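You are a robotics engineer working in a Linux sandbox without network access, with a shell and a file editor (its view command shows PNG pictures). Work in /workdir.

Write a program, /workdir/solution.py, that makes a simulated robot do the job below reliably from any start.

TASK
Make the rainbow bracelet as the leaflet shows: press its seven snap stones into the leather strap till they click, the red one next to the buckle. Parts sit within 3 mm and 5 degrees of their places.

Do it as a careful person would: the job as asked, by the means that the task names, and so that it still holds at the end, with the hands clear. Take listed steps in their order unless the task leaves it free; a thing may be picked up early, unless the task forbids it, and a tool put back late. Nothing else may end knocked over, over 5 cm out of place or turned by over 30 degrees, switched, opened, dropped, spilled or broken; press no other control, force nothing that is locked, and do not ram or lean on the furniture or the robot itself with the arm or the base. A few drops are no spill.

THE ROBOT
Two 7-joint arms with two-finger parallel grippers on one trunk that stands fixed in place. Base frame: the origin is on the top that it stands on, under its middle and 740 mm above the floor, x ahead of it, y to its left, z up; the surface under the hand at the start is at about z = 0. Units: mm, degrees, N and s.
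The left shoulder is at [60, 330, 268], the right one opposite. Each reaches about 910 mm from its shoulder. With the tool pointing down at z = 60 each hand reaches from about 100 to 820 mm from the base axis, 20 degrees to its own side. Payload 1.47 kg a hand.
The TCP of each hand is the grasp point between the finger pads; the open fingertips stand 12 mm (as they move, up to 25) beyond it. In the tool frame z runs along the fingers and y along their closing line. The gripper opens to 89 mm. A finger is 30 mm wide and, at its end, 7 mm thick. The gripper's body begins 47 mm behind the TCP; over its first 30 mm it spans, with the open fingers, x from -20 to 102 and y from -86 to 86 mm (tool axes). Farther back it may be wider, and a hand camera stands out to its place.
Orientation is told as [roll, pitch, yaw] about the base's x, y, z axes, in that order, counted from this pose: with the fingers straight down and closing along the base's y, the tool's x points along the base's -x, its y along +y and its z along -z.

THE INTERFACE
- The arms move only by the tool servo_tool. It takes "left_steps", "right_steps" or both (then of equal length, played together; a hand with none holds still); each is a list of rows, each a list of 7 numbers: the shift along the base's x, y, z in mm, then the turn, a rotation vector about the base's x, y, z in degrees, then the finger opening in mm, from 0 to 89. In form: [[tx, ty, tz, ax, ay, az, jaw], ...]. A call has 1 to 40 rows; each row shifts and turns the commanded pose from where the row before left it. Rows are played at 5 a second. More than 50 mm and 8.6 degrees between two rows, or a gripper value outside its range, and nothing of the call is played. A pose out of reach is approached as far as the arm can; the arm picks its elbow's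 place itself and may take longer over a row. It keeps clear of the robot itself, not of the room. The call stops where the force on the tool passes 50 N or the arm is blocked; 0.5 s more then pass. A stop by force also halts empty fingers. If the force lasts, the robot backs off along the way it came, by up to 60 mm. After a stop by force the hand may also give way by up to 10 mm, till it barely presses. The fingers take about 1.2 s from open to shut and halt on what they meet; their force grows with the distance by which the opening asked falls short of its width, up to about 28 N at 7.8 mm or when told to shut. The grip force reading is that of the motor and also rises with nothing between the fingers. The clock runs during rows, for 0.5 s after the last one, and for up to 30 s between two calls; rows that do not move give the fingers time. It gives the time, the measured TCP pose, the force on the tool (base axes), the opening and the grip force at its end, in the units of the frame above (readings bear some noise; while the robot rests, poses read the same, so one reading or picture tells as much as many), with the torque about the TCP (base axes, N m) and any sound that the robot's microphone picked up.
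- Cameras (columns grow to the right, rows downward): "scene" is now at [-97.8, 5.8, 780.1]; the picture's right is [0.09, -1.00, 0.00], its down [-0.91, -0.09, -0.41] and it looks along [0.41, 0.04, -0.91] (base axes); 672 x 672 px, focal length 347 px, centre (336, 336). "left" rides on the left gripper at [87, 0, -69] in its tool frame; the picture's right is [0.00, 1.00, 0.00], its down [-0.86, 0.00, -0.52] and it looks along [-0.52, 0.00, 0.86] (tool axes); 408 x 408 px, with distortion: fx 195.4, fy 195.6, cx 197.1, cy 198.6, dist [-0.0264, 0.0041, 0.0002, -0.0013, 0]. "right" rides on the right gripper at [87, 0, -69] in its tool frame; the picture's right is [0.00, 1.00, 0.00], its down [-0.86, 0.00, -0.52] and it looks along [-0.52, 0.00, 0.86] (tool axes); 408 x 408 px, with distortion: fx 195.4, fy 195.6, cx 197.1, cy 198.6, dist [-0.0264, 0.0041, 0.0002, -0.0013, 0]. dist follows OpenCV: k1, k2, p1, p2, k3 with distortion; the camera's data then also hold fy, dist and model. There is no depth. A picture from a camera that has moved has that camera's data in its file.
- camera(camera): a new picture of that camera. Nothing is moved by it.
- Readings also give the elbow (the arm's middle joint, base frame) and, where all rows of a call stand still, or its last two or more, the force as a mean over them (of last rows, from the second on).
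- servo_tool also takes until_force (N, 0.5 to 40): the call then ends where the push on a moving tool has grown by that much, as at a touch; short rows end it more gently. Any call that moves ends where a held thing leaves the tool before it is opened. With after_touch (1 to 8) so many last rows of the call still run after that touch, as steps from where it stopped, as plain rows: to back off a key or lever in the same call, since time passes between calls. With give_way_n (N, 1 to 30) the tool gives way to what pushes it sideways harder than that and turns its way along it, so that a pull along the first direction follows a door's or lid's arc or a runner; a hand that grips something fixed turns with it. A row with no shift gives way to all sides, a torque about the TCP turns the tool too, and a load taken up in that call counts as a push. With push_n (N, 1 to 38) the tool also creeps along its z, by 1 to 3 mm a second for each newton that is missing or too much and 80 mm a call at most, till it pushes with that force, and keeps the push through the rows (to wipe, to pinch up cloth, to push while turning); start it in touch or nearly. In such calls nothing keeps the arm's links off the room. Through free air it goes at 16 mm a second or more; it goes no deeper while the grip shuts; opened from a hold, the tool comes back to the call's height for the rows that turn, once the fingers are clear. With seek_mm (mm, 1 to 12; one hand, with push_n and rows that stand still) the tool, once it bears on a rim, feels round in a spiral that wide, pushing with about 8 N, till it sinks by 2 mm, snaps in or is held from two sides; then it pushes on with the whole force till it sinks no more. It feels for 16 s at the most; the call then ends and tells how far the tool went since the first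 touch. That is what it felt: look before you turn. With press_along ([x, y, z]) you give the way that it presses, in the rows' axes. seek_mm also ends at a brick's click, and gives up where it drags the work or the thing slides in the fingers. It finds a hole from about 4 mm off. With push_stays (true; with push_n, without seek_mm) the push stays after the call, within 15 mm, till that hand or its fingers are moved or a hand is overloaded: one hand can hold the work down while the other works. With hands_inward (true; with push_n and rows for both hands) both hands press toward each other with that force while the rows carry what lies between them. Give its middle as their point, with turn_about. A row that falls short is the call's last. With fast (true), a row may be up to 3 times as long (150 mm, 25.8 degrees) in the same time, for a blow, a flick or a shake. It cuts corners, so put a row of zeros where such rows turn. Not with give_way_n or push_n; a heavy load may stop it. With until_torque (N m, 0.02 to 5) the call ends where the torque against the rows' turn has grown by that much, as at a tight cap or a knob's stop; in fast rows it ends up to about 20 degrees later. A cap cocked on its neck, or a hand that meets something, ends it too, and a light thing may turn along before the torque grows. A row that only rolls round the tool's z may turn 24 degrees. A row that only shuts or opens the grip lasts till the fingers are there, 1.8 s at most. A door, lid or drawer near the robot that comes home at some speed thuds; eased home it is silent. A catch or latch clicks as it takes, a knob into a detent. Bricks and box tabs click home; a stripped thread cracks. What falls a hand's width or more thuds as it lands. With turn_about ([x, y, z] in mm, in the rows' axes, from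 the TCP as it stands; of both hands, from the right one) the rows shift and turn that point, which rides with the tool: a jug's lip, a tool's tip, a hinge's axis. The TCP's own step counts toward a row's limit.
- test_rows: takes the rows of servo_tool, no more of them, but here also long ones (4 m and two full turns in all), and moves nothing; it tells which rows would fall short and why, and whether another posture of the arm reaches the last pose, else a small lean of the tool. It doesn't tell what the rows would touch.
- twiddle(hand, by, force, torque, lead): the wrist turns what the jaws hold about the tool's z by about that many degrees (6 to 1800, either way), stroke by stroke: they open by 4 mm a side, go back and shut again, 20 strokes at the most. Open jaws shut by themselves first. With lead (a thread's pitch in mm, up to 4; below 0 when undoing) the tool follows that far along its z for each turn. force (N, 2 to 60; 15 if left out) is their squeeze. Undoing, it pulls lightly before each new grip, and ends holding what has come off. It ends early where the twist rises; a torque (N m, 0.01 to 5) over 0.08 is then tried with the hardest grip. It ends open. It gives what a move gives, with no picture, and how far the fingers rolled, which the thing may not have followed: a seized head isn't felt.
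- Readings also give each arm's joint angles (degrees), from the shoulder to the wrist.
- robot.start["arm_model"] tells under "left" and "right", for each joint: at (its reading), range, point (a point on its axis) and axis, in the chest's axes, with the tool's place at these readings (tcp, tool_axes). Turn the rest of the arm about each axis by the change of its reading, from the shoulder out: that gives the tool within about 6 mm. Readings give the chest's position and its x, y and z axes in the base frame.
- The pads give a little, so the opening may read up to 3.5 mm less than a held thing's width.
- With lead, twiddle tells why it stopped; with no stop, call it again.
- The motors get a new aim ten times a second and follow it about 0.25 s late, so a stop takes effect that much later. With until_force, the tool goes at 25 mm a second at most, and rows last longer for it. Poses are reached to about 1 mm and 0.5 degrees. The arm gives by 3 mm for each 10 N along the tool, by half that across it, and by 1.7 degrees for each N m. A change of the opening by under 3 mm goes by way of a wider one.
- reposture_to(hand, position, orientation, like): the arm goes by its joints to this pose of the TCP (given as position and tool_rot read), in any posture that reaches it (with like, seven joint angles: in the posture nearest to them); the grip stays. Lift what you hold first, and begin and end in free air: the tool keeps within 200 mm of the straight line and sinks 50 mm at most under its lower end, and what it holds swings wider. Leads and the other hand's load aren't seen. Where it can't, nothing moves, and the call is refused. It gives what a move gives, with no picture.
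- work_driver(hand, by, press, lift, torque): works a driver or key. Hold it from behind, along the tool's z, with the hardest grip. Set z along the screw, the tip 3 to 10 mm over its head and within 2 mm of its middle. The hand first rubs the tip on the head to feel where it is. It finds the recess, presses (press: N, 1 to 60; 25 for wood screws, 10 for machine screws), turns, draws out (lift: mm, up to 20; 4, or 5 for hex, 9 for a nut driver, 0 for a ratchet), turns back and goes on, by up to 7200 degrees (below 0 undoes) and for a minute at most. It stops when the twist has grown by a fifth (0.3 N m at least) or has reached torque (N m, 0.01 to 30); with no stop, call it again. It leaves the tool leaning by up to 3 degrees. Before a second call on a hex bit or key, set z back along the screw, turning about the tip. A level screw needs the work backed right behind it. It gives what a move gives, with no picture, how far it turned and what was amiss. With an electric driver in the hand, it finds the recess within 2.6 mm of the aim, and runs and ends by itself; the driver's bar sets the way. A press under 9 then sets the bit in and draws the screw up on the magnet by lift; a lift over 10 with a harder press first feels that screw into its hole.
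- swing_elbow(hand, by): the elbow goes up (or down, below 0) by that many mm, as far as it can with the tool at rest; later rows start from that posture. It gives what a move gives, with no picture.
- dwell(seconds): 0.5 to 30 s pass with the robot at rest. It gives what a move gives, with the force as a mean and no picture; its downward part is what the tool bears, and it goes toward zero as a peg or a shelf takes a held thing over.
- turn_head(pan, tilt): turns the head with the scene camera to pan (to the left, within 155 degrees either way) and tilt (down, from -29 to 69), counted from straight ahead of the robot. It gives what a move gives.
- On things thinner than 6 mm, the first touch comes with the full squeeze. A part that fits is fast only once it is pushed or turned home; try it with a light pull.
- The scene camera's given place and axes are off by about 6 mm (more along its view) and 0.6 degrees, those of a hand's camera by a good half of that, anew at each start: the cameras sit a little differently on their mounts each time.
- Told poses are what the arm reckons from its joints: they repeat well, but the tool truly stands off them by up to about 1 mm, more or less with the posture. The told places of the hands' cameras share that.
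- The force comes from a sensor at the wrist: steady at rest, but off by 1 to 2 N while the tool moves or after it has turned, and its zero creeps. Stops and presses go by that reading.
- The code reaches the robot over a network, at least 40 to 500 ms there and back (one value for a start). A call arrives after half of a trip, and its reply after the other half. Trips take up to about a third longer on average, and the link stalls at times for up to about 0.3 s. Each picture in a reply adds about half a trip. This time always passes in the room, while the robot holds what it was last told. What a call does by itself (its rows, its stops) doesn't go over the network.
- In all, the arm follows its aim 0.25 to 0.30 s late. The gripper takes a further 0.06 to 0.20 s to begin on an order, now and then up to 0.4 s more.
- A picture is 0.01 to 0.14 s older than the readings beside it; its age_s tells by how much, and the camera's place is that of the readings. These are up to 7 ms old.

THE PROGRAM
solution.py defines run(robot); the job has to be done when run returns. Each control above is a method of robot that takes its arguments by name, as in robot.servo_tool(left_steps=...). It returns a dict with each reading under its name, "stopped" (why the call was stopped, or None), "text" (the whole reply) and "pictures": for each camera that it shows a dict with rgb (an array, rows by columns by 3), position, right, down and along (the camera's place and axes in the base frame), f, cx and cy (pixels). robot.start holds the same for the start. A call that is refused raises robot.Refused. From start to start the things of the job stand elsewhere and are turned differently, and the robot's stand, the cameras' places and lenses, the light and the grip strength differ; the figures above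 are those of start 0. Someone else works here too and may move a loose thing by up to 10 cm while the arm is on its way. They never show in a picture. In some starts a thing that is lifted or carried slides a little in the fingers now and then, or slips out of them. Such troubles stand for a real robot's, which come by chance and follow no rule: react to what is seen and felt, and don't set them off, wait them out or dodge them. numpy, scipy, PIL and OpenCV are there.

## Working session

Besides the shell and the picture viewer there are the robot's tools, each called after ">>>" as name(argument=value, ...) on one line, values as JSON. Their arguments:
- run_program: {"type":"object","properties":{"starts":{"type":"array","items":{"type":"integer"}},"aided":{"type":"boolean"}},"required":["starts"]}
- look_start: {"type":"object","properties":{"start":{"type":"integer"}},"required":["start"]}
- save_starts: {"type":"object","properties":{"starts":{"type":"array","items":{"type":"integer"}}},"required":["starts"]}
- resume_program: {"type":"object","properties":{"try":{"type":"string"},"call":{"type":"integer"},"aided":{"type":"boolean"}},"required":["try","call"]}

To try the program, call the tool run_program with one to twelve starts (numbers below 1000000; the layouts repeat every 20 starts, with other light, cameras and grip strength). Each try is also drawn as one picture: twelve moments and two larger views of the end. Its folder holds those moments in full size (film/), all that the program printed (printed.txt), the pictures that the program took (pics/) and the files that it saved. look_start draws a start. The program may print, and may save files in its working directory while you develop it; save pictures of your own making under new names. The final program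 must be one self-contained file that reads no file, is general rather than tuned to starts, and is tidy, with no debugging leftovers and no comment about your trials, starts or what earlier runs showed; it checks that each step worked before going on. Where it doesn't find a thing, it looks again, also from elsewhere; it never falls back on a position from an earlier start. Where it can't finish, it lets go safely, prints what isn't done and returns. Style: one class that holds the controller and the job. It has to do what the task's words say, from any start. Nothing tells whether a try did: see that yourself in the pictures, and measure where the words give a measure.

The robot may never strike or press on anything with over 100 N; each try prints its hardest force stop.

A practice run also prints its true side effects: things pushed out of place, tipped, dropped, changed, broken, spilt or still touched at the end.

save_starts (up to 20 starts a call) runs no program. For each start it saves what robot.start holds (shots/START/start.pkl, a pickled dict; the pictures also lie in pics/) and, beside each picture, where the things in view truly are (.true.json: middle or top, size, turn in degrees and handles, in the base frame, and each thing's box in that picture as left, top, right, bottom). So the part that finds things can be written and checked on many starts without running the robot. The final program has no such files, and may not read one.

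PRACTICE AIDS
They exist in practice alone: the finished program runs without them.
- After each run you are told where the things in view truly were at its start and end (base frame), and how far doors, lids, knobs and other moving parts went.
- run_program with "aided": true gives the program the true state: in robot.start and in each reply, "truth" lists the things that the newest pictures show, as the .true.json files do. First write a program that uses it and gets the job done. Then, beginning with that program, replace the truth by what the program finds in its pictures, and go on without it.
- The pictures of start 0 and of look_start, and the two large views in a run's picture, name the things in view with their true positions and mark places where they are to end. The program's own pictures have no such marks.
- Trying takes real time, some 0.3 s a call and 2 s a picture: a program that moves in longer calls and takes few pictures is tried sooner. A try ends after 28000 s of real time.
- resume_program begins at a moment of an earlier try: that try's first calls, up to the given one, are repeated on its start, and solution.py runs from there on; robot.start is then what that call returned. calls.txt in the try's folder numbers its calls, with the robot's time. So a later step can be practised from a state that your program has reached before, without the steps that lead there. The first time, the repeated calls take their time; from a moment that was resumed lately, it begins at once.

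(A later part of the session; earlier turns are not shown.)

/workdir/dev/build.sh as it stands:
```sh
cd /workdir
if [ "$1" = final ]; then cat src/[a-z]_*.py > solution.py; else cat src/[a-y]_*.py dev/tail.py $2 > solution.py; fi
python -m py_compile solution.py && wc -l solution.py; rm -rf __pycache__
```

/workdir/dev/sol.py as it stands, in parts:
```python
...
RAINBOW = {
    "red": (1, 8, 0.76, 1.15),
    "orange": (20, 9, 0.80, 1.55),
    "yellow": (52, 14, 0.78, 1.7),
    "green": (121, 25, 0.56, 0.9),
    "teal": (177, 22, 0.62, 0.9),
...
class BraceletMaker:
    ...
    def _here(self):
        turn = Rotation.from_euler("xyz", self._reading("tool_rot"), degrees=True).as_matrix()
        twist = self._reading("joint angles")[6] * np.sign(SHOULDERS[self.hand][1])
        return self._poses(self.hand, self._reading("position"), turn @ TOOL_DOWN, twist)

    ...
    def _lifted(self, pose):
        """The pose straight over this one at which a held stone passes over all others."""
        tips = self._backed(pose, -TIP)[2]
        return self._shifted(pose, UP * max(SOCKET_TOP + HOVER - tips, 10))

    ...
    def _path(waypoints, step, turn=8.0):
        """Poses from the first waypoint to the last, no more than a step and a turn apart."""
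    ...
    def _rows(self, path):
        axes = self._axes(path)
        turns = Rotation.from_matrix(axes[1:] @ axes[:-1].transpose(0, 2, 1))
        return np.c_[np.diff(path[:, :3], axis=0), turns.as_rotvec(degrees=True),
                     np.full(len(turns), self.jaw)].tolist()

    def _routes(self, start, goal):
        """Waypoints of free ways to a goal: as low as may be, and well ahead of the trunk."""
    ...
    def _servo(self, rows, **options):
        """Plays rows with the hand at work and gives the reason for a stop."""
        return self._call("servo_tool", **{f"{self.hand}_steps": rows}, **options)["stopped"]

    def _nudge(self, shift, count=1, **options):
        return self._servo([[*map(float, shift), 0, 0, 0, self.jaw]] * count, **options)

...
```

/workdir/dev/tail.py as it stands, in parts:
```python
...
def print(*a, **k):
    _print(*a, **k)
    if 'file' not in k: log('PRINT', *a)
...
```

```bash
cd /workdir; cat > dev/exp2.py <<'E'

class Dev(Dev):
    def make(s):
        s.rng = np.random.default_rng(int(abs(s.state['left_position'][0]) * 10) + SEED); s.done = set()
        s.faults = dict(zip(s.rng.permutation(list(RAINBOW)), FAULTS)); super().make()
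    def _poise(s, goal):
        if s.faults.get(s.c) == 'drop' and s.c not in s.done and s.jaw == 0:
            s.done.add(s.c); h = s._here(); f = s.rng.random(); r = next(s._routes(h, s._lifted(goal))); P = s._path([h, *r], 35); k = max(int(f * len(P)), 2)
            rows = s._rows(P[:k + 1])
            for x in rows[-3:]: x[6] = 25
            s._servo(rows); s._nudge((0, 0, 0), 3)
            raise RuntimeError(f'INJECTED drop at {s._here()[:3]}')
        super()._poise(goal)
    def _pick(s, c, st, g):
        h = super()._pick(c, st, g)
        if s.faults.get(c) == 'aim' and c not in s.done:
            s.done.add(c); e = s.rng.choice([-1, 1]) * s.rng.uniform(2, 6.5); print('INJECTED aim', c, round(e, 1)); h = h + [e, 0, 0]
        return h
SEED = 0; FAULTS = ['drop'] * 4 + ['aim'] * 2
E
bash dev/build.sh dev dev/exp2.py
```

```text
1238 solution.py
```

>>> run_program(starts=[20,21,22,23,24,27], aided=true)

```text
start 20: the program ran to its end; ended at 626 s after 473 calls; force stops 0; side effects: none; picture: runs/014_start20/film.png
truly, at the start (base frame, mm): red snap stone middle [291.0, -59.0, 8.0], turned -24.0 degrees; orange snap stone middle [391.0, 86.0, 8.0], turned 98.0 degrees; yellow snap stone middle [243.0, 92.0, 8.0], turned 73.0 degrees; green snap stone middle [259.0, 319.0, 8.0], turned -37.0 degrees; teal snap stone middle [345.0, -10.0, 12.0], turned -90.0 degrees; blue snap stone middle [323.0, 226.0, 9.0], turned 145.0 degrees; purple snap stone middle [226.0, 38.0, 8.0], turned 127.0 degrees; leaflet middle [519.0, 90.0, 133.0], turned -90.0 degrees; white snap stone middle [345.0, 140.0, 12.0], turned -90.0 degrees; pink snap stone middle [295.0, 140.0, 12.0], turned -90.0 degrees; snap display pad middle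 [320.0, 90.0, 4.0], turned -90.0 degrees; black snap stone middle [345.0, 40.0, 12.0], turned -90.0 degrees; letter l punch middle [343.0, -318.0, 16.0], turned 90.0 degrees; letter k punch middle [287.0, -318.0, 16.0], turned -90.0 degrees; star punch middle [343.0, -369.0, 16.0], turned -96.0 degrees; letter v punch middle [287.0, -369.0, 16.0], turned 90.0 degrees
truly, at the end (base frame, mm): red snap stone middle [175.0, 165.0, 26.0], turned -12.0 degrees; orange snap stone middle [175.0, 140.0, 26.0], turned -171.0 degrees; yellow snap stone middle [175.0, 115.0, 26.0], turned 4.0 degrees; green snap stone middle [175.0, 90.0, 26.0], turned -45.0 degrees; teal snap stone middle [175.0, 65.0, 26.0], turned -82.0 degrees; blue snap stone middle [175.0, 40.0, 26.0], turned -159.0 degrees; purple snap stone middle [175.0, 15.0, 26.0], turned 37.0 degrees; heart punch middle [287.0, -420.0, 16.0], turned -86.0 degrees; letter v punch middle [287.0, -369.0, 16.0], turned 90.0 degrees; letter t punch middle [343.0, -420.0, 16.0], turned 0.0 degrees; star punch middle [343.0, -369.0, 16.0], turned -96.0 degrees; letter u punch middle [287.0, -471.0, 16.0], turned 0.0 degrees; letter k punch middle [287.0, -318.0, 16.0], turned -90.0 degrees; letter y punch middle [343.0, -471.0, 16.0], turned 93.0 degrees; type tray middle [315.0, -420.0, 6.0], turned -90.0 degrees; letter l punch middle [343.0, -318.0, 16.0], turned 90.0 degrees
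Setting the red stone: INJECTED drop at [247.   25.3  81.1]
INJECTED aim orange -3.3
Setting the yellow stone: INJECTED drop at [199.3 106.7  80.3]
Setting the green stone: INJECTED drop at [219.3 200.9  80.6]
INJECTED aim teal 4.0
Setting the blue stone: INJECTED drop at [287.  183.5  77.7]
Setting the blue stone: it is no longer under the hand
All seven stones are snapped in.
clock 626.0 calls 473 pics 73 tests 112

start 21: the program ran to its end; ended at 1171 s after 894 calls; force stops 2, the hardest at 57 N; side effects: none; picture: runs/014_start21/film.png
truly, at the start (base frame, mm): red snap stone middle [255.0, 14.0, 8.0], turned 118.0 degrees; orange snap stone middle [345.0, 140.0, 12.0], turned -90.0 degrees; yellow snap stone middle [259.0, 142.0, 8.0], turned -112.0 degrees; green snap stone middle [274.0, 322.0, 8.0], turned 130.0 degrees; teal snap stone middle [366.0, -58.0, 8.0], turned -96.0 degrees; blue snap stone middle [234.0, 212.0, 8.0], turned 146.0 degrees; purple snap stone middle [233.0, 71.0, 8.0], turned -51.0 degrees; letter l punch middle [343.0, -268.0, 16.0], turned 90.0 degrees; letter k punch middle [287.0, -268.0, 16.0], turned -90.0 degrees; black snap stone middle [345.0, 90.0, 12.0], turned -90.0 degrees; leaflet middle [517.0, 134.0, 133.0], turned -90.0 degrees; white snap stone middle [345.0, 190.0, 12.0], turned -90.0 degrees; pink snap stone middle [295.0, 190.0, 12.0], turned -90.0 degrees; star punch middle [343.0, -319.0, 16.0], turned -96.0 degrees; letter v punch middle [287.0, -319.0, 16.0], turned 90.0 degrees; snap display pad middle [320.0, 140.0, 4.0], turned -90.0 degrees
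truly, at the end (base frame, mm): red snap stone middle [175.0, 215.0, 26.0], turned 97.0 degrees; orange snap stone middle [175.0, 190.0, 26.0], turned -82.0 degrees; yellow snap stone middle [175.0, 165.0, 26.0], turned -152.0 degrees; green snap stone middle [284.0, 339.0, 8.0], turned 175.0 degrees; teal snap stone middle [175.0, 115.0, 26.0], turned -96.0 degrees; blue snap stone middle [175.0, 90.0, 26.0], turned 118.0 degrees; purple snap stone middle [175.0, 65.0, 26.0], turned 17.0 degrees; letter u punch middle [287.0, -421.0, 16.0], turned 0.0 degrees; heart punch middle [287.0, -370.0, 16.0], turned -86.0 degrees; letter y punch middle [343.0, -421.0, 16.0], turned 93.0 degrees; letter t punch middle [343.0, -370.0, 16.0], turned 0.0 degrees; letter v punch middle [287.0, -319.0, 16.0], turned 90.0 degrees; star punch middle [343.0, -319.0, 16.0], turned -96.0 degrees; leaflet middle [519.0, -460.0, 133.0], turned -90.0 degrees; type tray middle [315.0, -370.0, 6.0], turned -90.0 degrees; letter k punch middle [287.0, -268.0, 16.0], turned -90.0 degrees
Setting the red stone: there is no way to its place
Setting the red stone: there is no way to its place
INJECTED aim orange 4.6
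Setting the yellow stone: INJECTED drop at [229.4 144.9  81.1]
Setting the yellow stone: no grip reaches it
Setting the green stone: INJECTED drop at [258.9 283.4  80.7]
Setting the green stone: no grip reaches it
Setting the green stone: no grip reaches it
Setting the green stone: no grip reaches it
Setting the green stone: no grip reaches it
Setting the green stone: no grip reaches it
Setting the green stone: no grip reaches it
Setting the green stone: no grip reaches it
Setting the green stone: no grip reaches it
Setting the green stone: no grip reaches it
Setting the green stone: no grip reaches it
Setting the green stone: no grip reaches it
INJECTED aim teal -3.5
Setting the blue stone: INJECTED drop at [204.7 150.5  80.4]
Setting the blue stone: stopped in row 2 (right hand): the force on the tool passed its limit at 57 N (the readings are from after the stop); the commanded pose is now the measured one
Setting the purple stone: INJECTED drop at [209.1  68.4  80. ]
Not snapped in: green.
clock 1170.5 calls 894 pics 115 tests 336

start 22: the program ran to its end; ended at 690 s after 444 calls; force stops 0; side effects: none; picture: runs/014_start22/film.png
truly, at the start (base frame, mm): red snap stone middle [338.0, -25.0, 8.0], turned 115.0 degrees; orange snap stone middle [498.0, 74.0, 8.0], turned -98.0 degrees; yellow snap stone middle [395.0, 90.0, 12.0], turned -90.0 degrees; green snap stone middle [409.0, 313.0, 8.0], turned 86.0 degrees; teal snap stone middle [470.0, -76.0, 8.0], turned 42.0 degrees; blue snap stone middle [324.0, 208.0, 8.0], turned -160.0 degrees; purple snap stone middle [322.0, 50.0, 8.0], turned 51.0 degrees; pink snap stone middle [395.0, 140.0, 12.0], turned -90.0 degrees; white snap stone middle [445.0, 140.0, 12.0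], turned -90.0 degrees; snap display pad middle [420.0, 90.0, 4.0], turned -90.0 degrees; leaflet middle [619.0, 90.0, 133.0], turned -90.0 degrees; black snap stone middle [445.0, 40.0, 12.0], turned -90.0 degrees; letter k punch middle [387.0, -318.0, 16.0], turned -90.0 degrees; letter l punch middle [443.0, -318.0, 16.0], turned 90.0 degrees; letter v punch middle [387.0, -369.0, 16.0], turned 90.0 degrees; star punch middle [443.0, -369.0, 16.0], turned -96.0 degrees
truly, at the end (base frame, mm): red snap stone middle [275.0, 165.0, 26.0], turned 125.0 degrees; orange snap stone middle [275.0, 140.0, 26.0], turned -165.0 degrees; yellow snap stone middle [275.0, 115.0, 26.0], turned -82.0 degrees; green snap stone middle [275.0, 90.0, 26.0], turned 86.0 degrees; teal snap stone middle [275.0, 65.0, 26.0], turned 26.0 degrees; blue snap stone middle [275.0, 40.0, 26.0], turned 95.0 degrees; purple snap stone middle [275.0, 15.0, 26.0], turned -56.0 degrees; heart punch middle [387.0, -420.0, 16.0], turned -86.0 degrees; letter v punch middle [387.0, -369.0, 16.0], turned 90.0 degrees; letter u punch middle [387.0, -471.0, 16.0], turned 0.0 degrees; letter k punch middle [387.0, -318.0, 16.0], turned -90.0 degrees; type holder middle [270.0, -510.0, 16.0], turned -90.0 degrees; letter t punch middle [443.0, -420.0, 16.0], turned 0.0 degrees; star punch middle [443.0, -369.0, 16.0], turned -96.0 degrees; type tray middle [415.0, -420.0, 6.0], turned -90.0 degrees; letter y punch middle [443.0, -471.0, 16.0], turned 93.0 degrees
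Setting the red stone: INJECTED drop at [275.8 164.7  80.7]
Setting the orange stone: INJECTED drop at [437.8  91.8  80.2]
INJECTED aim green -6.0
Setting the teal stone: INJECTED drop at [331.4  24.   80.6]
INJECTED aim blue -6.4
Setting the blue stone: it didn't click
Setting the purple stone: INJECTED drop at [323.6  42.4  80.7]
All seven stones are snapped in.
clock 690.0 calls 444 pics 62 tests 91

start 23: the program ran to its end; ended at 788 s after 629 calls; force stops 0; side effects: none; picture: runs/014_start23/film.png
truly, at the start (base frame, mm): red snap stone middle [195.0, -60.0, 12.0], turned -90.0 degrees; orange snap stone middle [293.0, -20.0, 8.0], turned 157.0 degrees; yellow snap stone middle [132.0, 99.0, 8.0], turned -141.0 degrees; green snap stone middle [264.0, 226.0, 8.0], turned 8.0 degrees; teal snap stone middle [245.0, -60.0, 12.0], turned -90.0 degrees; blue snap stone middle [126.0, 151.0, 8.0], turned -39.0 degrees; purple snap stone middle [140.0, -82.0, 8.0], turned 11.0 degrees; leaflet middle [421.0, 21.0, 133.0], turned -90.0 degrees; white snap stone middle [245.0, 90.0, 12.0], turned -90.0 degrees; pink snap stone middle [195.0, 90.0, 12.0], turned -90.0 degrees; black snap stone middle [245.0, -10.0, 12.0], turned -90.0 degrees; snap display pad middle [220.0, 40.0, 4.0], turned -90.0 degrees; letter l punch middle [243.0, -368.0, 16.0], turned 90.0 degrees; letter k punch middle [187.0, -368.0, 16.0], turned -90.0 degrees; star punch middle [243.0, -419.0, 16.0], turned -96.0 degrees; letter v punch middle [187.0, -419.0, 16.0], turned 90.0 degrees
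truly, at the end (base frame, mm): red snap stone middle [75.0, 115.0, 26.0], turned -127.0 degrees; orange snap stone middle [75.0, 90.0, 26.0], turned -144.0 degrees; yellow snap stone middle [75.0, 65.0, 26.0], turned -52.0 degrees; green snap stone middle [75.0, 40.0, 26.0], turned -135.0 degrees; teal snap stone middle [75.0, 15.0, 26.0], turned -113.0 degrees; blue snap stone middle [75.0, -10.0, 26.0], turned -99.0 degrees; purple snap stone middle [75.0, -35.0, 26.0], turned -79.0 degrees; leaflet middle [419.0, -560.0, 133.0], turned -90.0 degrees; star punch middle [243.0, -419.0, 16.0], turned -96.0 degrees; letter l punch middle [243.0, -368.0, 16.0], turned 90.0 degrees; letter t punch middle [243.0, -470.0, 16.0], turned 0.0 degrees; letter v punch middle [187.0, -419.0, 16.0], turned 90.0 degrees; letter k punch middle [187.0, -368.0, 16.0], turned -90.0 degrees; heart punch middle [187.0, -470.0, 16.0], turned -86.0 degrees; letter y punch middle [243.0, -521.0, 16.0], turned 93.0 degrees; type tray middle [215.0, -470.0, 6.0], turned -90.0 degrees
Setting the red stone: INJECTED drop at [172.4  27.8  81. ]
Setting the orange stone: INJECTED drop at [101.3  89.5  80.7]
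Setting the green stone: INJECTED drop at [99.2 40.4 80.1]
Setting the teal stone: INJECTED drop at [199.9 -30.7  80.7]
INJECTED aim blue -4.0
INJECTED aim purple -6.4
Setting the purple stone: stopped in row 5 (right hand): the force on the tool changed by as much as was asked; the commanded pose now lies on the row's line, as far along as the tool got
All seven stones are snapped in.
clock 787.9 calls 629 pics 71 tests 219

start 24: the program ran to its end; ended at 643 s after 517 calls; force stops 0; side effects: none; picture: runs/014_start24/film.png
truly, at the start (base frame, mm): red snap stone middle [293.0, -78.0, 8.0], turned -3.0 degrees; orange snap stone middle [444.0, 65.0, 8.0], turned 9.0 degrees; yellow snap stone middle [345.0, 90.0, 12.0], turned -90.0 degrees; green snap stone middle [424.0, 248.0, 8.0], turned -88.0 degrees; teal snap stone middle [395.0, -10.0, 12.0], turned -90.0 degrees; blue snap stone middle [324.0, 289.0, 8.0], turned -111.0 degrees; purple snap stone middle [291.0, 39.0, 8.0], turned -144.0 degrees; leaflet middle [569.0, 90.0, 133.0], turned -90.0 degrees; letter l punch middle [393.0, -318.0, 16.0], turned 90.0 degrees; letter k punch middle [337.0, -318.0, 16.0], turned -90.0 degrees; white snap stone middle [395.0, 140.0, 12.0], turned -90.0 degrees; black snap stone middle [395.0, 40.0, 12.0], turned -90.0 degrees; star punch middle [393.0, -369.0, 16.0], turned -96.0 degrees; pink snap stone middle [345.0, 140.0, 12.0], turned -90.0 degrees; letter v punch middle [337.0, -369.0, 16.0], turned 90.0 degrees; snap display pad middle [370.0, 90.0, 4.0], turned -90.0 degrees
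truly, at the end (base frame, mm): red snap stone middle [225.0, 165.0, 26.0], turned -3.0 degrees; orange snap stone middle [225.0, 140.0, 26.0], turned -74.0 degrees; yellow snap stone middle [225.0, 115.0, 26.0], turned 21.0 degrees; green snap stone middle [225.0, 90.0, 26.0], turned -12.0 degrees; teal snap stone middle [225.0, 65.0, 26.0], turned -140.0 degrees; blue snap stone middle [225.0, 40.0, 26.0], turned 159.0 degrees; purple snap stone middle [225.0, 15.0, 26.0], turned 125.0 degrees; heart punch middle [337.0, -420.0, 16.0], turned -86.0 degrees; letter v punch middle [337.0, -369.0, 16.0], turned 90.0 degrees; letter u punch middle [337.0, -471.0, 16.0], turned 0.0 degrees; letter k punch middle [337.0, -318.0, 16.0], turned -90.0 degrees; letter t punch middle [393.0, -420.0, 16.0], turned 0.0 degrees; star punch middle [393.0, -369.0, 16.0], turned -96.0 degrees; type tray middle [365.0, -420.0, 6.0], turned -90.0 degrees; letter y punch middle [393.0, -471.0, 16.0], turned 93.0 degrees; letter l punch middle [393.0, -318.0, 16.0], turned 90.0 degrees
INJECTED aim red 2.9
INJECTED aim orange 6.3
Setting the yellow stone: INJECTED drop at [285.2 102.8  80.8]
Setting the green stone: INJECTED drop at [348.1 187.7  80.8]
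Setting the teal stone: INJECTED drop at [337.7  14.1  80.4]
Setting the blue stone: INJECTED drop at [248.6 101.5  80.4]
All seven stones are snapped in.
clock 642.5 calls 517 pics 80 tests 108

start 27: the program ran to its end; ended at 1431 s after 1311 calls; force stops 0; side effects: none; picture: runs/014_start27/film.png
truly, at the start (base frame, mm): red snap stone middle [107.0, -180.0, 8.0], turned 169.0 degrees; orange snap stone middle [333.0, 28.0, 9.0], turned 36.0 degrees; yellow snap stone middle [251.0, 40.0, 12.0], turned -88.0 degrees; green snap stone middle [212.0, 219.0, 8.0], turned 151.0 degrees; teal snap stone middle [253.0, -142.0, 8.0], turned -130.0 degrees; blue snap stone middle [249.0, 176.0, 9.0], turned 25.0 degrees; purple snap stone middle [189.0, 27.0, 8.0], turned -62.0 degrees; leaflet middle [471.0, 76.0, 133.0], turned -92.0 degrees; letter l punch middle [293.0, -368.0, 16.0], turned 90.0 degrees; star punch middle [293.0, -419.0, 16.0], turned -96.0 degrees; letter k punch middle [237.0, -368.0, 16.0], turned -90.0 degrees; letter v punch middle [237.0, -419.0, 16.0], turned 90.0 degrees; letter t punch middle [293.0, -470.0, 16.0], turned 0.0 degrees; leaflet middle [469.0, -560.0, 133.0], turned -90.0 degrees; heart punch middle [237.0, -470.0, 16.0], turned -86.0 degrees; type tray middle [265.0, -470.0, 6.0], turned -90.0 degrees
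truly, at the end (base frame, mm): red snap stone middle [125.0, 115.0, 26.0], turned 169.0 degrees; orange snap stone middle [125.0, 90.0, 26.0], turned 31.0 degrees; yellow snap stone middle [125.0, 65.0, 26.0], turned -89.0 degrees; green snap stone middle [187.0, 56.0, 8.0], turned -94.0 degrees; teal snap stone middle [208.0, -25.0, 8.0], turned -25.0 degrees; blue snap stone middle [125.0, -10.0, 26.0], turned 31.0 degrees; purple snap stone middle [125.0, -35.0, 26.0], turned -7.0 degrees; star punch middle [293.0, -419.0, 16.0], turned -96.0 degrees; letter l punch middle [293.0, -368.0, 16.0], turned 90.0 degrees; letter v punch middle [237.0, -419.0, 16.0], turned 90.0 degrees; letter t punch middle [293.0, -470.0, 16.0], turned 0.0 degrees; letter k punch middle [237.0, -368.0, 16.0], turned -90.0 degrees; heart punch middle [237.0, -470.0, 16.0], turned -86.0 degrees; leaflet middle [469.0, -560.0, 133.0], turned -90.0 degrees; type tray middle [265.0, -470.0, 6.0], turned -90.0 degrees; letter y punch middle [293.0, -521.0, 16.0], turned 93.0 degrees
Setting the red stone: INJECTED drop at [ 150.3 -110.9   80.2]
Setting the orange stone: stopped in row 8 (left hand): the force on the tool changed by as much as was asked; the commanded pose now lies on the row's line, as far along as the tool got
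INJECTED aim orange -3.1
Setting the green stone: INJECTED drop at [122.6  39.7  81.4]
Setting the green stone: no grip reaches it
Setting the green stone: it is nowhere to be seen
Setting the green stone: it is nowhere to be seen
Setting the teal stone: INJECTED drop at [124.8  14.7  81.3]
Setting the teal stone: no grip reaches it
Setting the teal stone: no grip reaches it
Setting the teal stone: no grip reaches it
Setting the teal stone: no grip reaches it
Setting the teal stone: no grip reaches it
Setting the teal stone: no grip reaches it
Setting the teal stone: no grip reaches it
Setting the teal stone: no grip reaches it
Setting the teal stone: no grip reaches it
Setting the teal stone: no grip reaches it
Setting the teal stone: no grip reaches it
INJECTED aim blue 5.9
Setting the purple stone: INJECTED drop at [183.   13.7  80. ]
Not snapped in: green, teal.
clock 1430.5 calls 1311 pics 203 tests 548
```

```bash
cd /workdir; ls; ls runs | tail -30; wc -l src/*; cat dev/build.sh; cat src/a_head* src/b_geom* src/c_cam*
```

```text
dev
pics
runs
shots
solution.py
src
src_v1
start0
011_start7
011_start9
012_start0
012_start10
012_start12
012_start14
012_start15
012_start17
012_start29
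012_start6
012_start7
012_start8
013_start10
013_start11
013_start12
013_start14
013_start15
013_start16
013_start17
013_start19
013_start5
013_start6
013_start8
013_start9
014_start20
014_start21
014_start22
014_start23
014_start24
014_start27
   88 src/a_head.py
   61 src/b_geom.py
   63 src/c_cam.py
  245 src/d_find.py
   79 src/e_world.py
  167 src/f_move.py
  183 src/g_see.py
  108 src/h_plan.py
  159 src/i_job.py
    4 src/z_run.py
 1157 total
cd /workdir
if [ "$1" = final ]; then cat src/[a-z]_*.py > solution.py; else cat src/[a-y]_*.py dev/tail.py $2 > solution.py; fi
python -m py_compile solution.py && wc -l solution.py; rm -rf __pycache__
"""Makes the rainbow bracelet: presses seven snap stones into the sockets of the strap.

Units are mm, degrees and N, in the base frame. A tool pose is [x, y, z, tilt about x,
tilt about y, yaw]; a flat frame is [x, y, heading]. A stone is given by its crown (the
middle of the circle where dome and rim meet) and its axis (from the stud to the dome).
A hold tells where the crown is in the tool's axes and how the tool leans against the
stone about the closing line. A step that doesn't work out raises RuntimeError.
"""
import itertools
import re
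from collections import Counter
from types import SimpleNamespace as Record

import cv2
import numpy as np
from scipy import ndimage
from scipy.optimize import least_squares
from scipy.spatial.transform import Rotation
from scipy.special import expit

# The leaflet's order from the buckle on. Hue, its tolerance, saturation and brightness
# hold for a picture that is balanced on the table's colour.
RAINBOW = {
    "red": (1, 8, 0.76, 1.15),
    "orange": (20, 9, 0.80, 1.55),
    "yellow": (52, 14, 0.78, 1.7),
    "green": (121, 25, 0.56, 0.9),
    "teal": (177, 22, 0.62, 0.9),
    "blue": (230, 17, 0.70, 1.1),
    "purple": (270, 21, 0.52, 0.9),
}

# Sizes of the kit's parts. A dome is an ellipsoid that is widest just over the crown.
STONE_RADIUS, RIM_HEIGHT = 10.0, 5.2
STUD_RADIUS, STUD_LENGTH = 2.7, 4.0
DOME_RADIUS, DOME_HEIGHT, DOME_WAIST, DOME_HALF_AXIS = 9.7, 6.8, 1.5, 6.3
SOCKET_RADIUS, HOLE_RADIUS, SOCKET_PITCH, SOCKET_TOP = 10.2, 3.5, 25.0, 21.7
BOARD_HALF, BOARD_TOP = (35.0, 150.0), 14.0
STRAP_HALF, STRAP_TOP = (12.5, 125.0), 17.0
CLAMP_HALF, CLAMP_TOP, CLAMP_OFFSET = (30.0, 6.0), 21.0, 97.5
BUCKLE_HALF, BUCKLE_TOP, BUCKLE_OFFSET = (19.0, 15.0), 20.0, 122.0
PAD_HALF, PAD_TOP = (50.0, 130.0), 8.0
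LEAFLET_HALF, LEAFLET_TOP, LEAFLET_SLANT = 210.0, 265.0, 0.66

# The robot.
SHOULDERS = {"left": np.array([60.0, 330.0]), "right": np.array([60.0, -330.0])}
REST_POSES = {"left": np.array([300.0, 400, 340, 0, 0, 180]),
              "right": np.array([300.0, -400, 340, 0, 0, 180])}
WRIST_SPAN = (175.0, 710.0)  # level distances from its shoulder at which a wrist can stand
TOOL_DOWN = np.diag([-1.0, 1.0, -1.0])
AHEAD, ACROSS, UP = np.eye(3)
HAND_CAMERA = np.array([87.0, 0.0, -69.0])
TIP = 25.1  # from the TCP to the fingertips at small openings
JAW_OPEN, JAW_SHUT = 27.0, 0.0

# The way of working.
HEAD_TURNS = ((0, 65), (25, 60), (-25, 60), (0, 48))
SEARCH_GRID = tuple(itertools.product((330, 170), (300, 90, -90, -300)))
APPROACH, HOVER, POISE = 55.0, 34.0, 9.0  # straight ways to a grip and down to a place
LEAST_ROOM = 1.5
GUARD_FORCE, TOUCH_FORCE, PRESS_FORCE = 6.0, 3.0, 11.0
PROBES = ((0, 0), (2, 0), (-2, 0), (0, 2), (0, -2), (4, 0), (-4, 0))  # in the tool's axes
MOST_MISFIT = 28.0  # square mm of a picture that a stone's model may leave unexplained
ATTEMPTS = 12


class BraceletMaker:
    """Finds the kit, plans grips and routes, and snaps the stones in one by one."""

    def __init__(self, robot):
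        self.robot = robot
        self.state = dict(robot.start)
        self.heard = set()
        self.hand = "left"  # the hand at work; the other one rests
        self.jaw = JAW_OPEN
        self.mounts = {camera: np.zeros(6) for camera in ("scene", *SHOULDERS)}
        self.table_colour = {}
        self.board = None  # its y axis points to the buckle once a hand has seen it
        self.board_seen_by = {}
        self.pad = None
        self.leaflets = []
        self.bare_table = np.empty((0, 3))
        self.spares = []
        self.loose = {}  # where the stones lie that are still to be set
        self.seated = []
        self.grip = None  # the pose in which the stone at hand is picked up
        self.failed_grips = []  # (hand, pose) of the goes at this stone that went wrong

    # ---------------------------------------------------------------- geometry

    @staticmethod
    def _turn(vector):
        return Rotation.from_rotvec(vector, degrees=True).as_matrix()

    @staticmethod
    def _unit(vectors):
        return vectors / np.linalg.norm(vectors, axis=-1, keepdims=True)

    @staticmethod
    def _apart(first, second):
        """The level distance between places."""
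        return np.linalg.norm(first[..., :2] - second[..., :2], axis=-1)

    @staticmethod
    def _wrap(angle):
        return (angle + 180) % 360 - 180

    @staticmethod
    def _heading(vectors):
        return np.degrees(np.arctan2(vectors[..., 1], vectors[..., 0]))

    @staticmethod
    def _slope(axis):
        """The angle between an axis and the vertical."""
        return np.degrees(np.arccos(np.clip(axis[..., 2], -1, 1)))

    def _tilt_to(self, axis):
        """The level rotation vector that turns the vertical into this axis."""
        level = np.cross(UP, axis) + [1e-12, 0, 0]
        return self._unit(level) * self._slope(axis)[..., None]

    @staticmethod
    def _circle(count):
        angles = np.linspace(0, 2 * np.pi, count, endpoint=False)
        return np.c_[np.cos(angles), np.sin(angles)]

    @staticmethod
    def _grid(half_x, half_y, step):
        spans = [np.arange(-half, half + step / 2, step) for half in (half_x, half_y)]
        return np.stack(np.meshgrid(*spans, indexing="ij"), -1)

    def _placed(self, frame, points, z):
        """Points of a flat frame as points of the base frame at height z."""
        flat = np.asarray(points, float) @ self._turn(frame[2] * UP)[:, :2].T
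        return flat + [frame[0], frame[1], z]

    def _sockets(self, board):
        """The sockets' top middles, from the buckle on."""
        along = SOCKET_PITCH * (len(RAINBOW) // 2 - np.arange(len(RAINBOW)))
        return self._placed(board, np.c_[0 * along, along], SOCKET_TOP)

    @staticmethod
    def _crown_height(axis):
        """The crown's height over the lowest point of a stone with this axis."""
        sine, cosine = np.hypot(axis[0], axis[1]), axis[2]
        return max((RIM_HEIGHT + STUD_LENGTH) * cosine + STUD_RADIUS * sine,
                   RIM_HEIGHT * max(cosine, 0) + STONE_RADIUS * sine,
                   np.hypot(DOME_HEIGHT * min(cosine, 0), DOME_RADIUS * sine))

    # ---------------------------------------------------------------- cameras

    def _look(self, camera):
        """A new picture, balanced so that the table is a light grey-green."""
        shot = self._call("camera", camera=camera)["pictures"][camera]
        view = Record(
            camera=camera, rgb=shot["rgb"].astype(np.float32),
            position=np.array(shot["position"], float),
            axes=np.array([shot["right"], shot["down"], shot["along"]], float),
            lens=np.array([[shot["f"], 0, shot["cx"]],
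                           [0, shot.get("fy", shot["f"]), shot["cy"]], [0, 0, 1.0]]),
            dist=np.array(shot.get("dist", np.zeros(5)), float))
        if camera not in self.table_colour:
            points = self._placed((150, 0, 0), self._grid(220, 280, 8), 0).reshape(-1, 3)
            for thing in self._obstacles():
                points = points[self._distance(thing, points) > 12]
            points = points[self._in_view(view, points)]
            self.table_colour[camera] = np.median(self._sample(view, view.rgb, points), axis=0)
        view.rgb *= np.float32([0.96, 1, 0.96]) / self.table_colour[camera]
        return view

    def _stand(self, view, mount=None):
        """The camera's place and axes, corrected for how it sits on its mount."""
        mount = self.mounts[view.camera] if mount is None else mount
        return view.position + mount[:3] @ view.axes, self._turn(mount[3:]) @ view.axes

    def _project(self, view, points, mount=None):
        position, axes = self._stand(view, mount)
        local = (points - position) @ axes.T
        x, y = np.moveaxis(np.clip(local[..., :2] / np.maximum(local[..., 2:], 1), -3, 3), -1, 0)
        k1, k2, p1, p2, k3 = view.dist
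        r = x * x + y * y
        gain = 1 + r * (k1 + r * (k2 + r * k3))
        bent = np.stack([x * gain + 2 * p1 * x * y + p2 * (r + 2 * x * x),
                         y * gain + 2 * p2 * x * y + p1 * (r + 2 * y * y)], -1)
        return bent * view.lens.diagonal()[:2] + view.lens[:2, 2]

    def _rays(self, view, pixels):
        flat = cv2.undistortPoints(pixels[:, None].astype(float), view.lens, view.dist)
        return self._unit(np.c_[flat[:, 0], np.ones(len(flat))] @ self._stand(view)[1])

    def _in_view(self, view, points):
        rows, columns = view.rgb.shape[:2]
        pixels = self._project(view, points)
        right, down = np.moveaxis(pixels - view.lens[:2, 2], -1, 0)
        past_fingers = down < 16 + 0.6 * np.maximum(abs(right) - 40, 0)
        inside = ((pixels > 1) & (pixels < [columns - 2, rows - 2])).all(-1)
        return inside & (past_fingers | (view.camera == "scene"))

    def _sample(self, view, image, points):
        """What an image of this view holds at a list or a grid of points."""
        pixels = self._project(view, points).astype(np.float32)
        values = cv2.remap(image, pixels.reshape(len(pixels), -1, 2), None, cv2.INTER_CUBIC,
                           borderMode=cv2.BORDER_REPLICATE)
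        return values.reshape(pixels.shape[:-1] + image.shape[2:])

    @staticmethod
    def _hsv(rgb):
        red, green, blue = np.moveaxis(rgb, -1, 0)
        hue = np.degrees(np.arctan2(0.866 * (green - blue), red - (green + blue) / 2))
        value = rgb.max(-1)
        return hue, (value - rgb.min(-1)) / (value + 0.02), value
```

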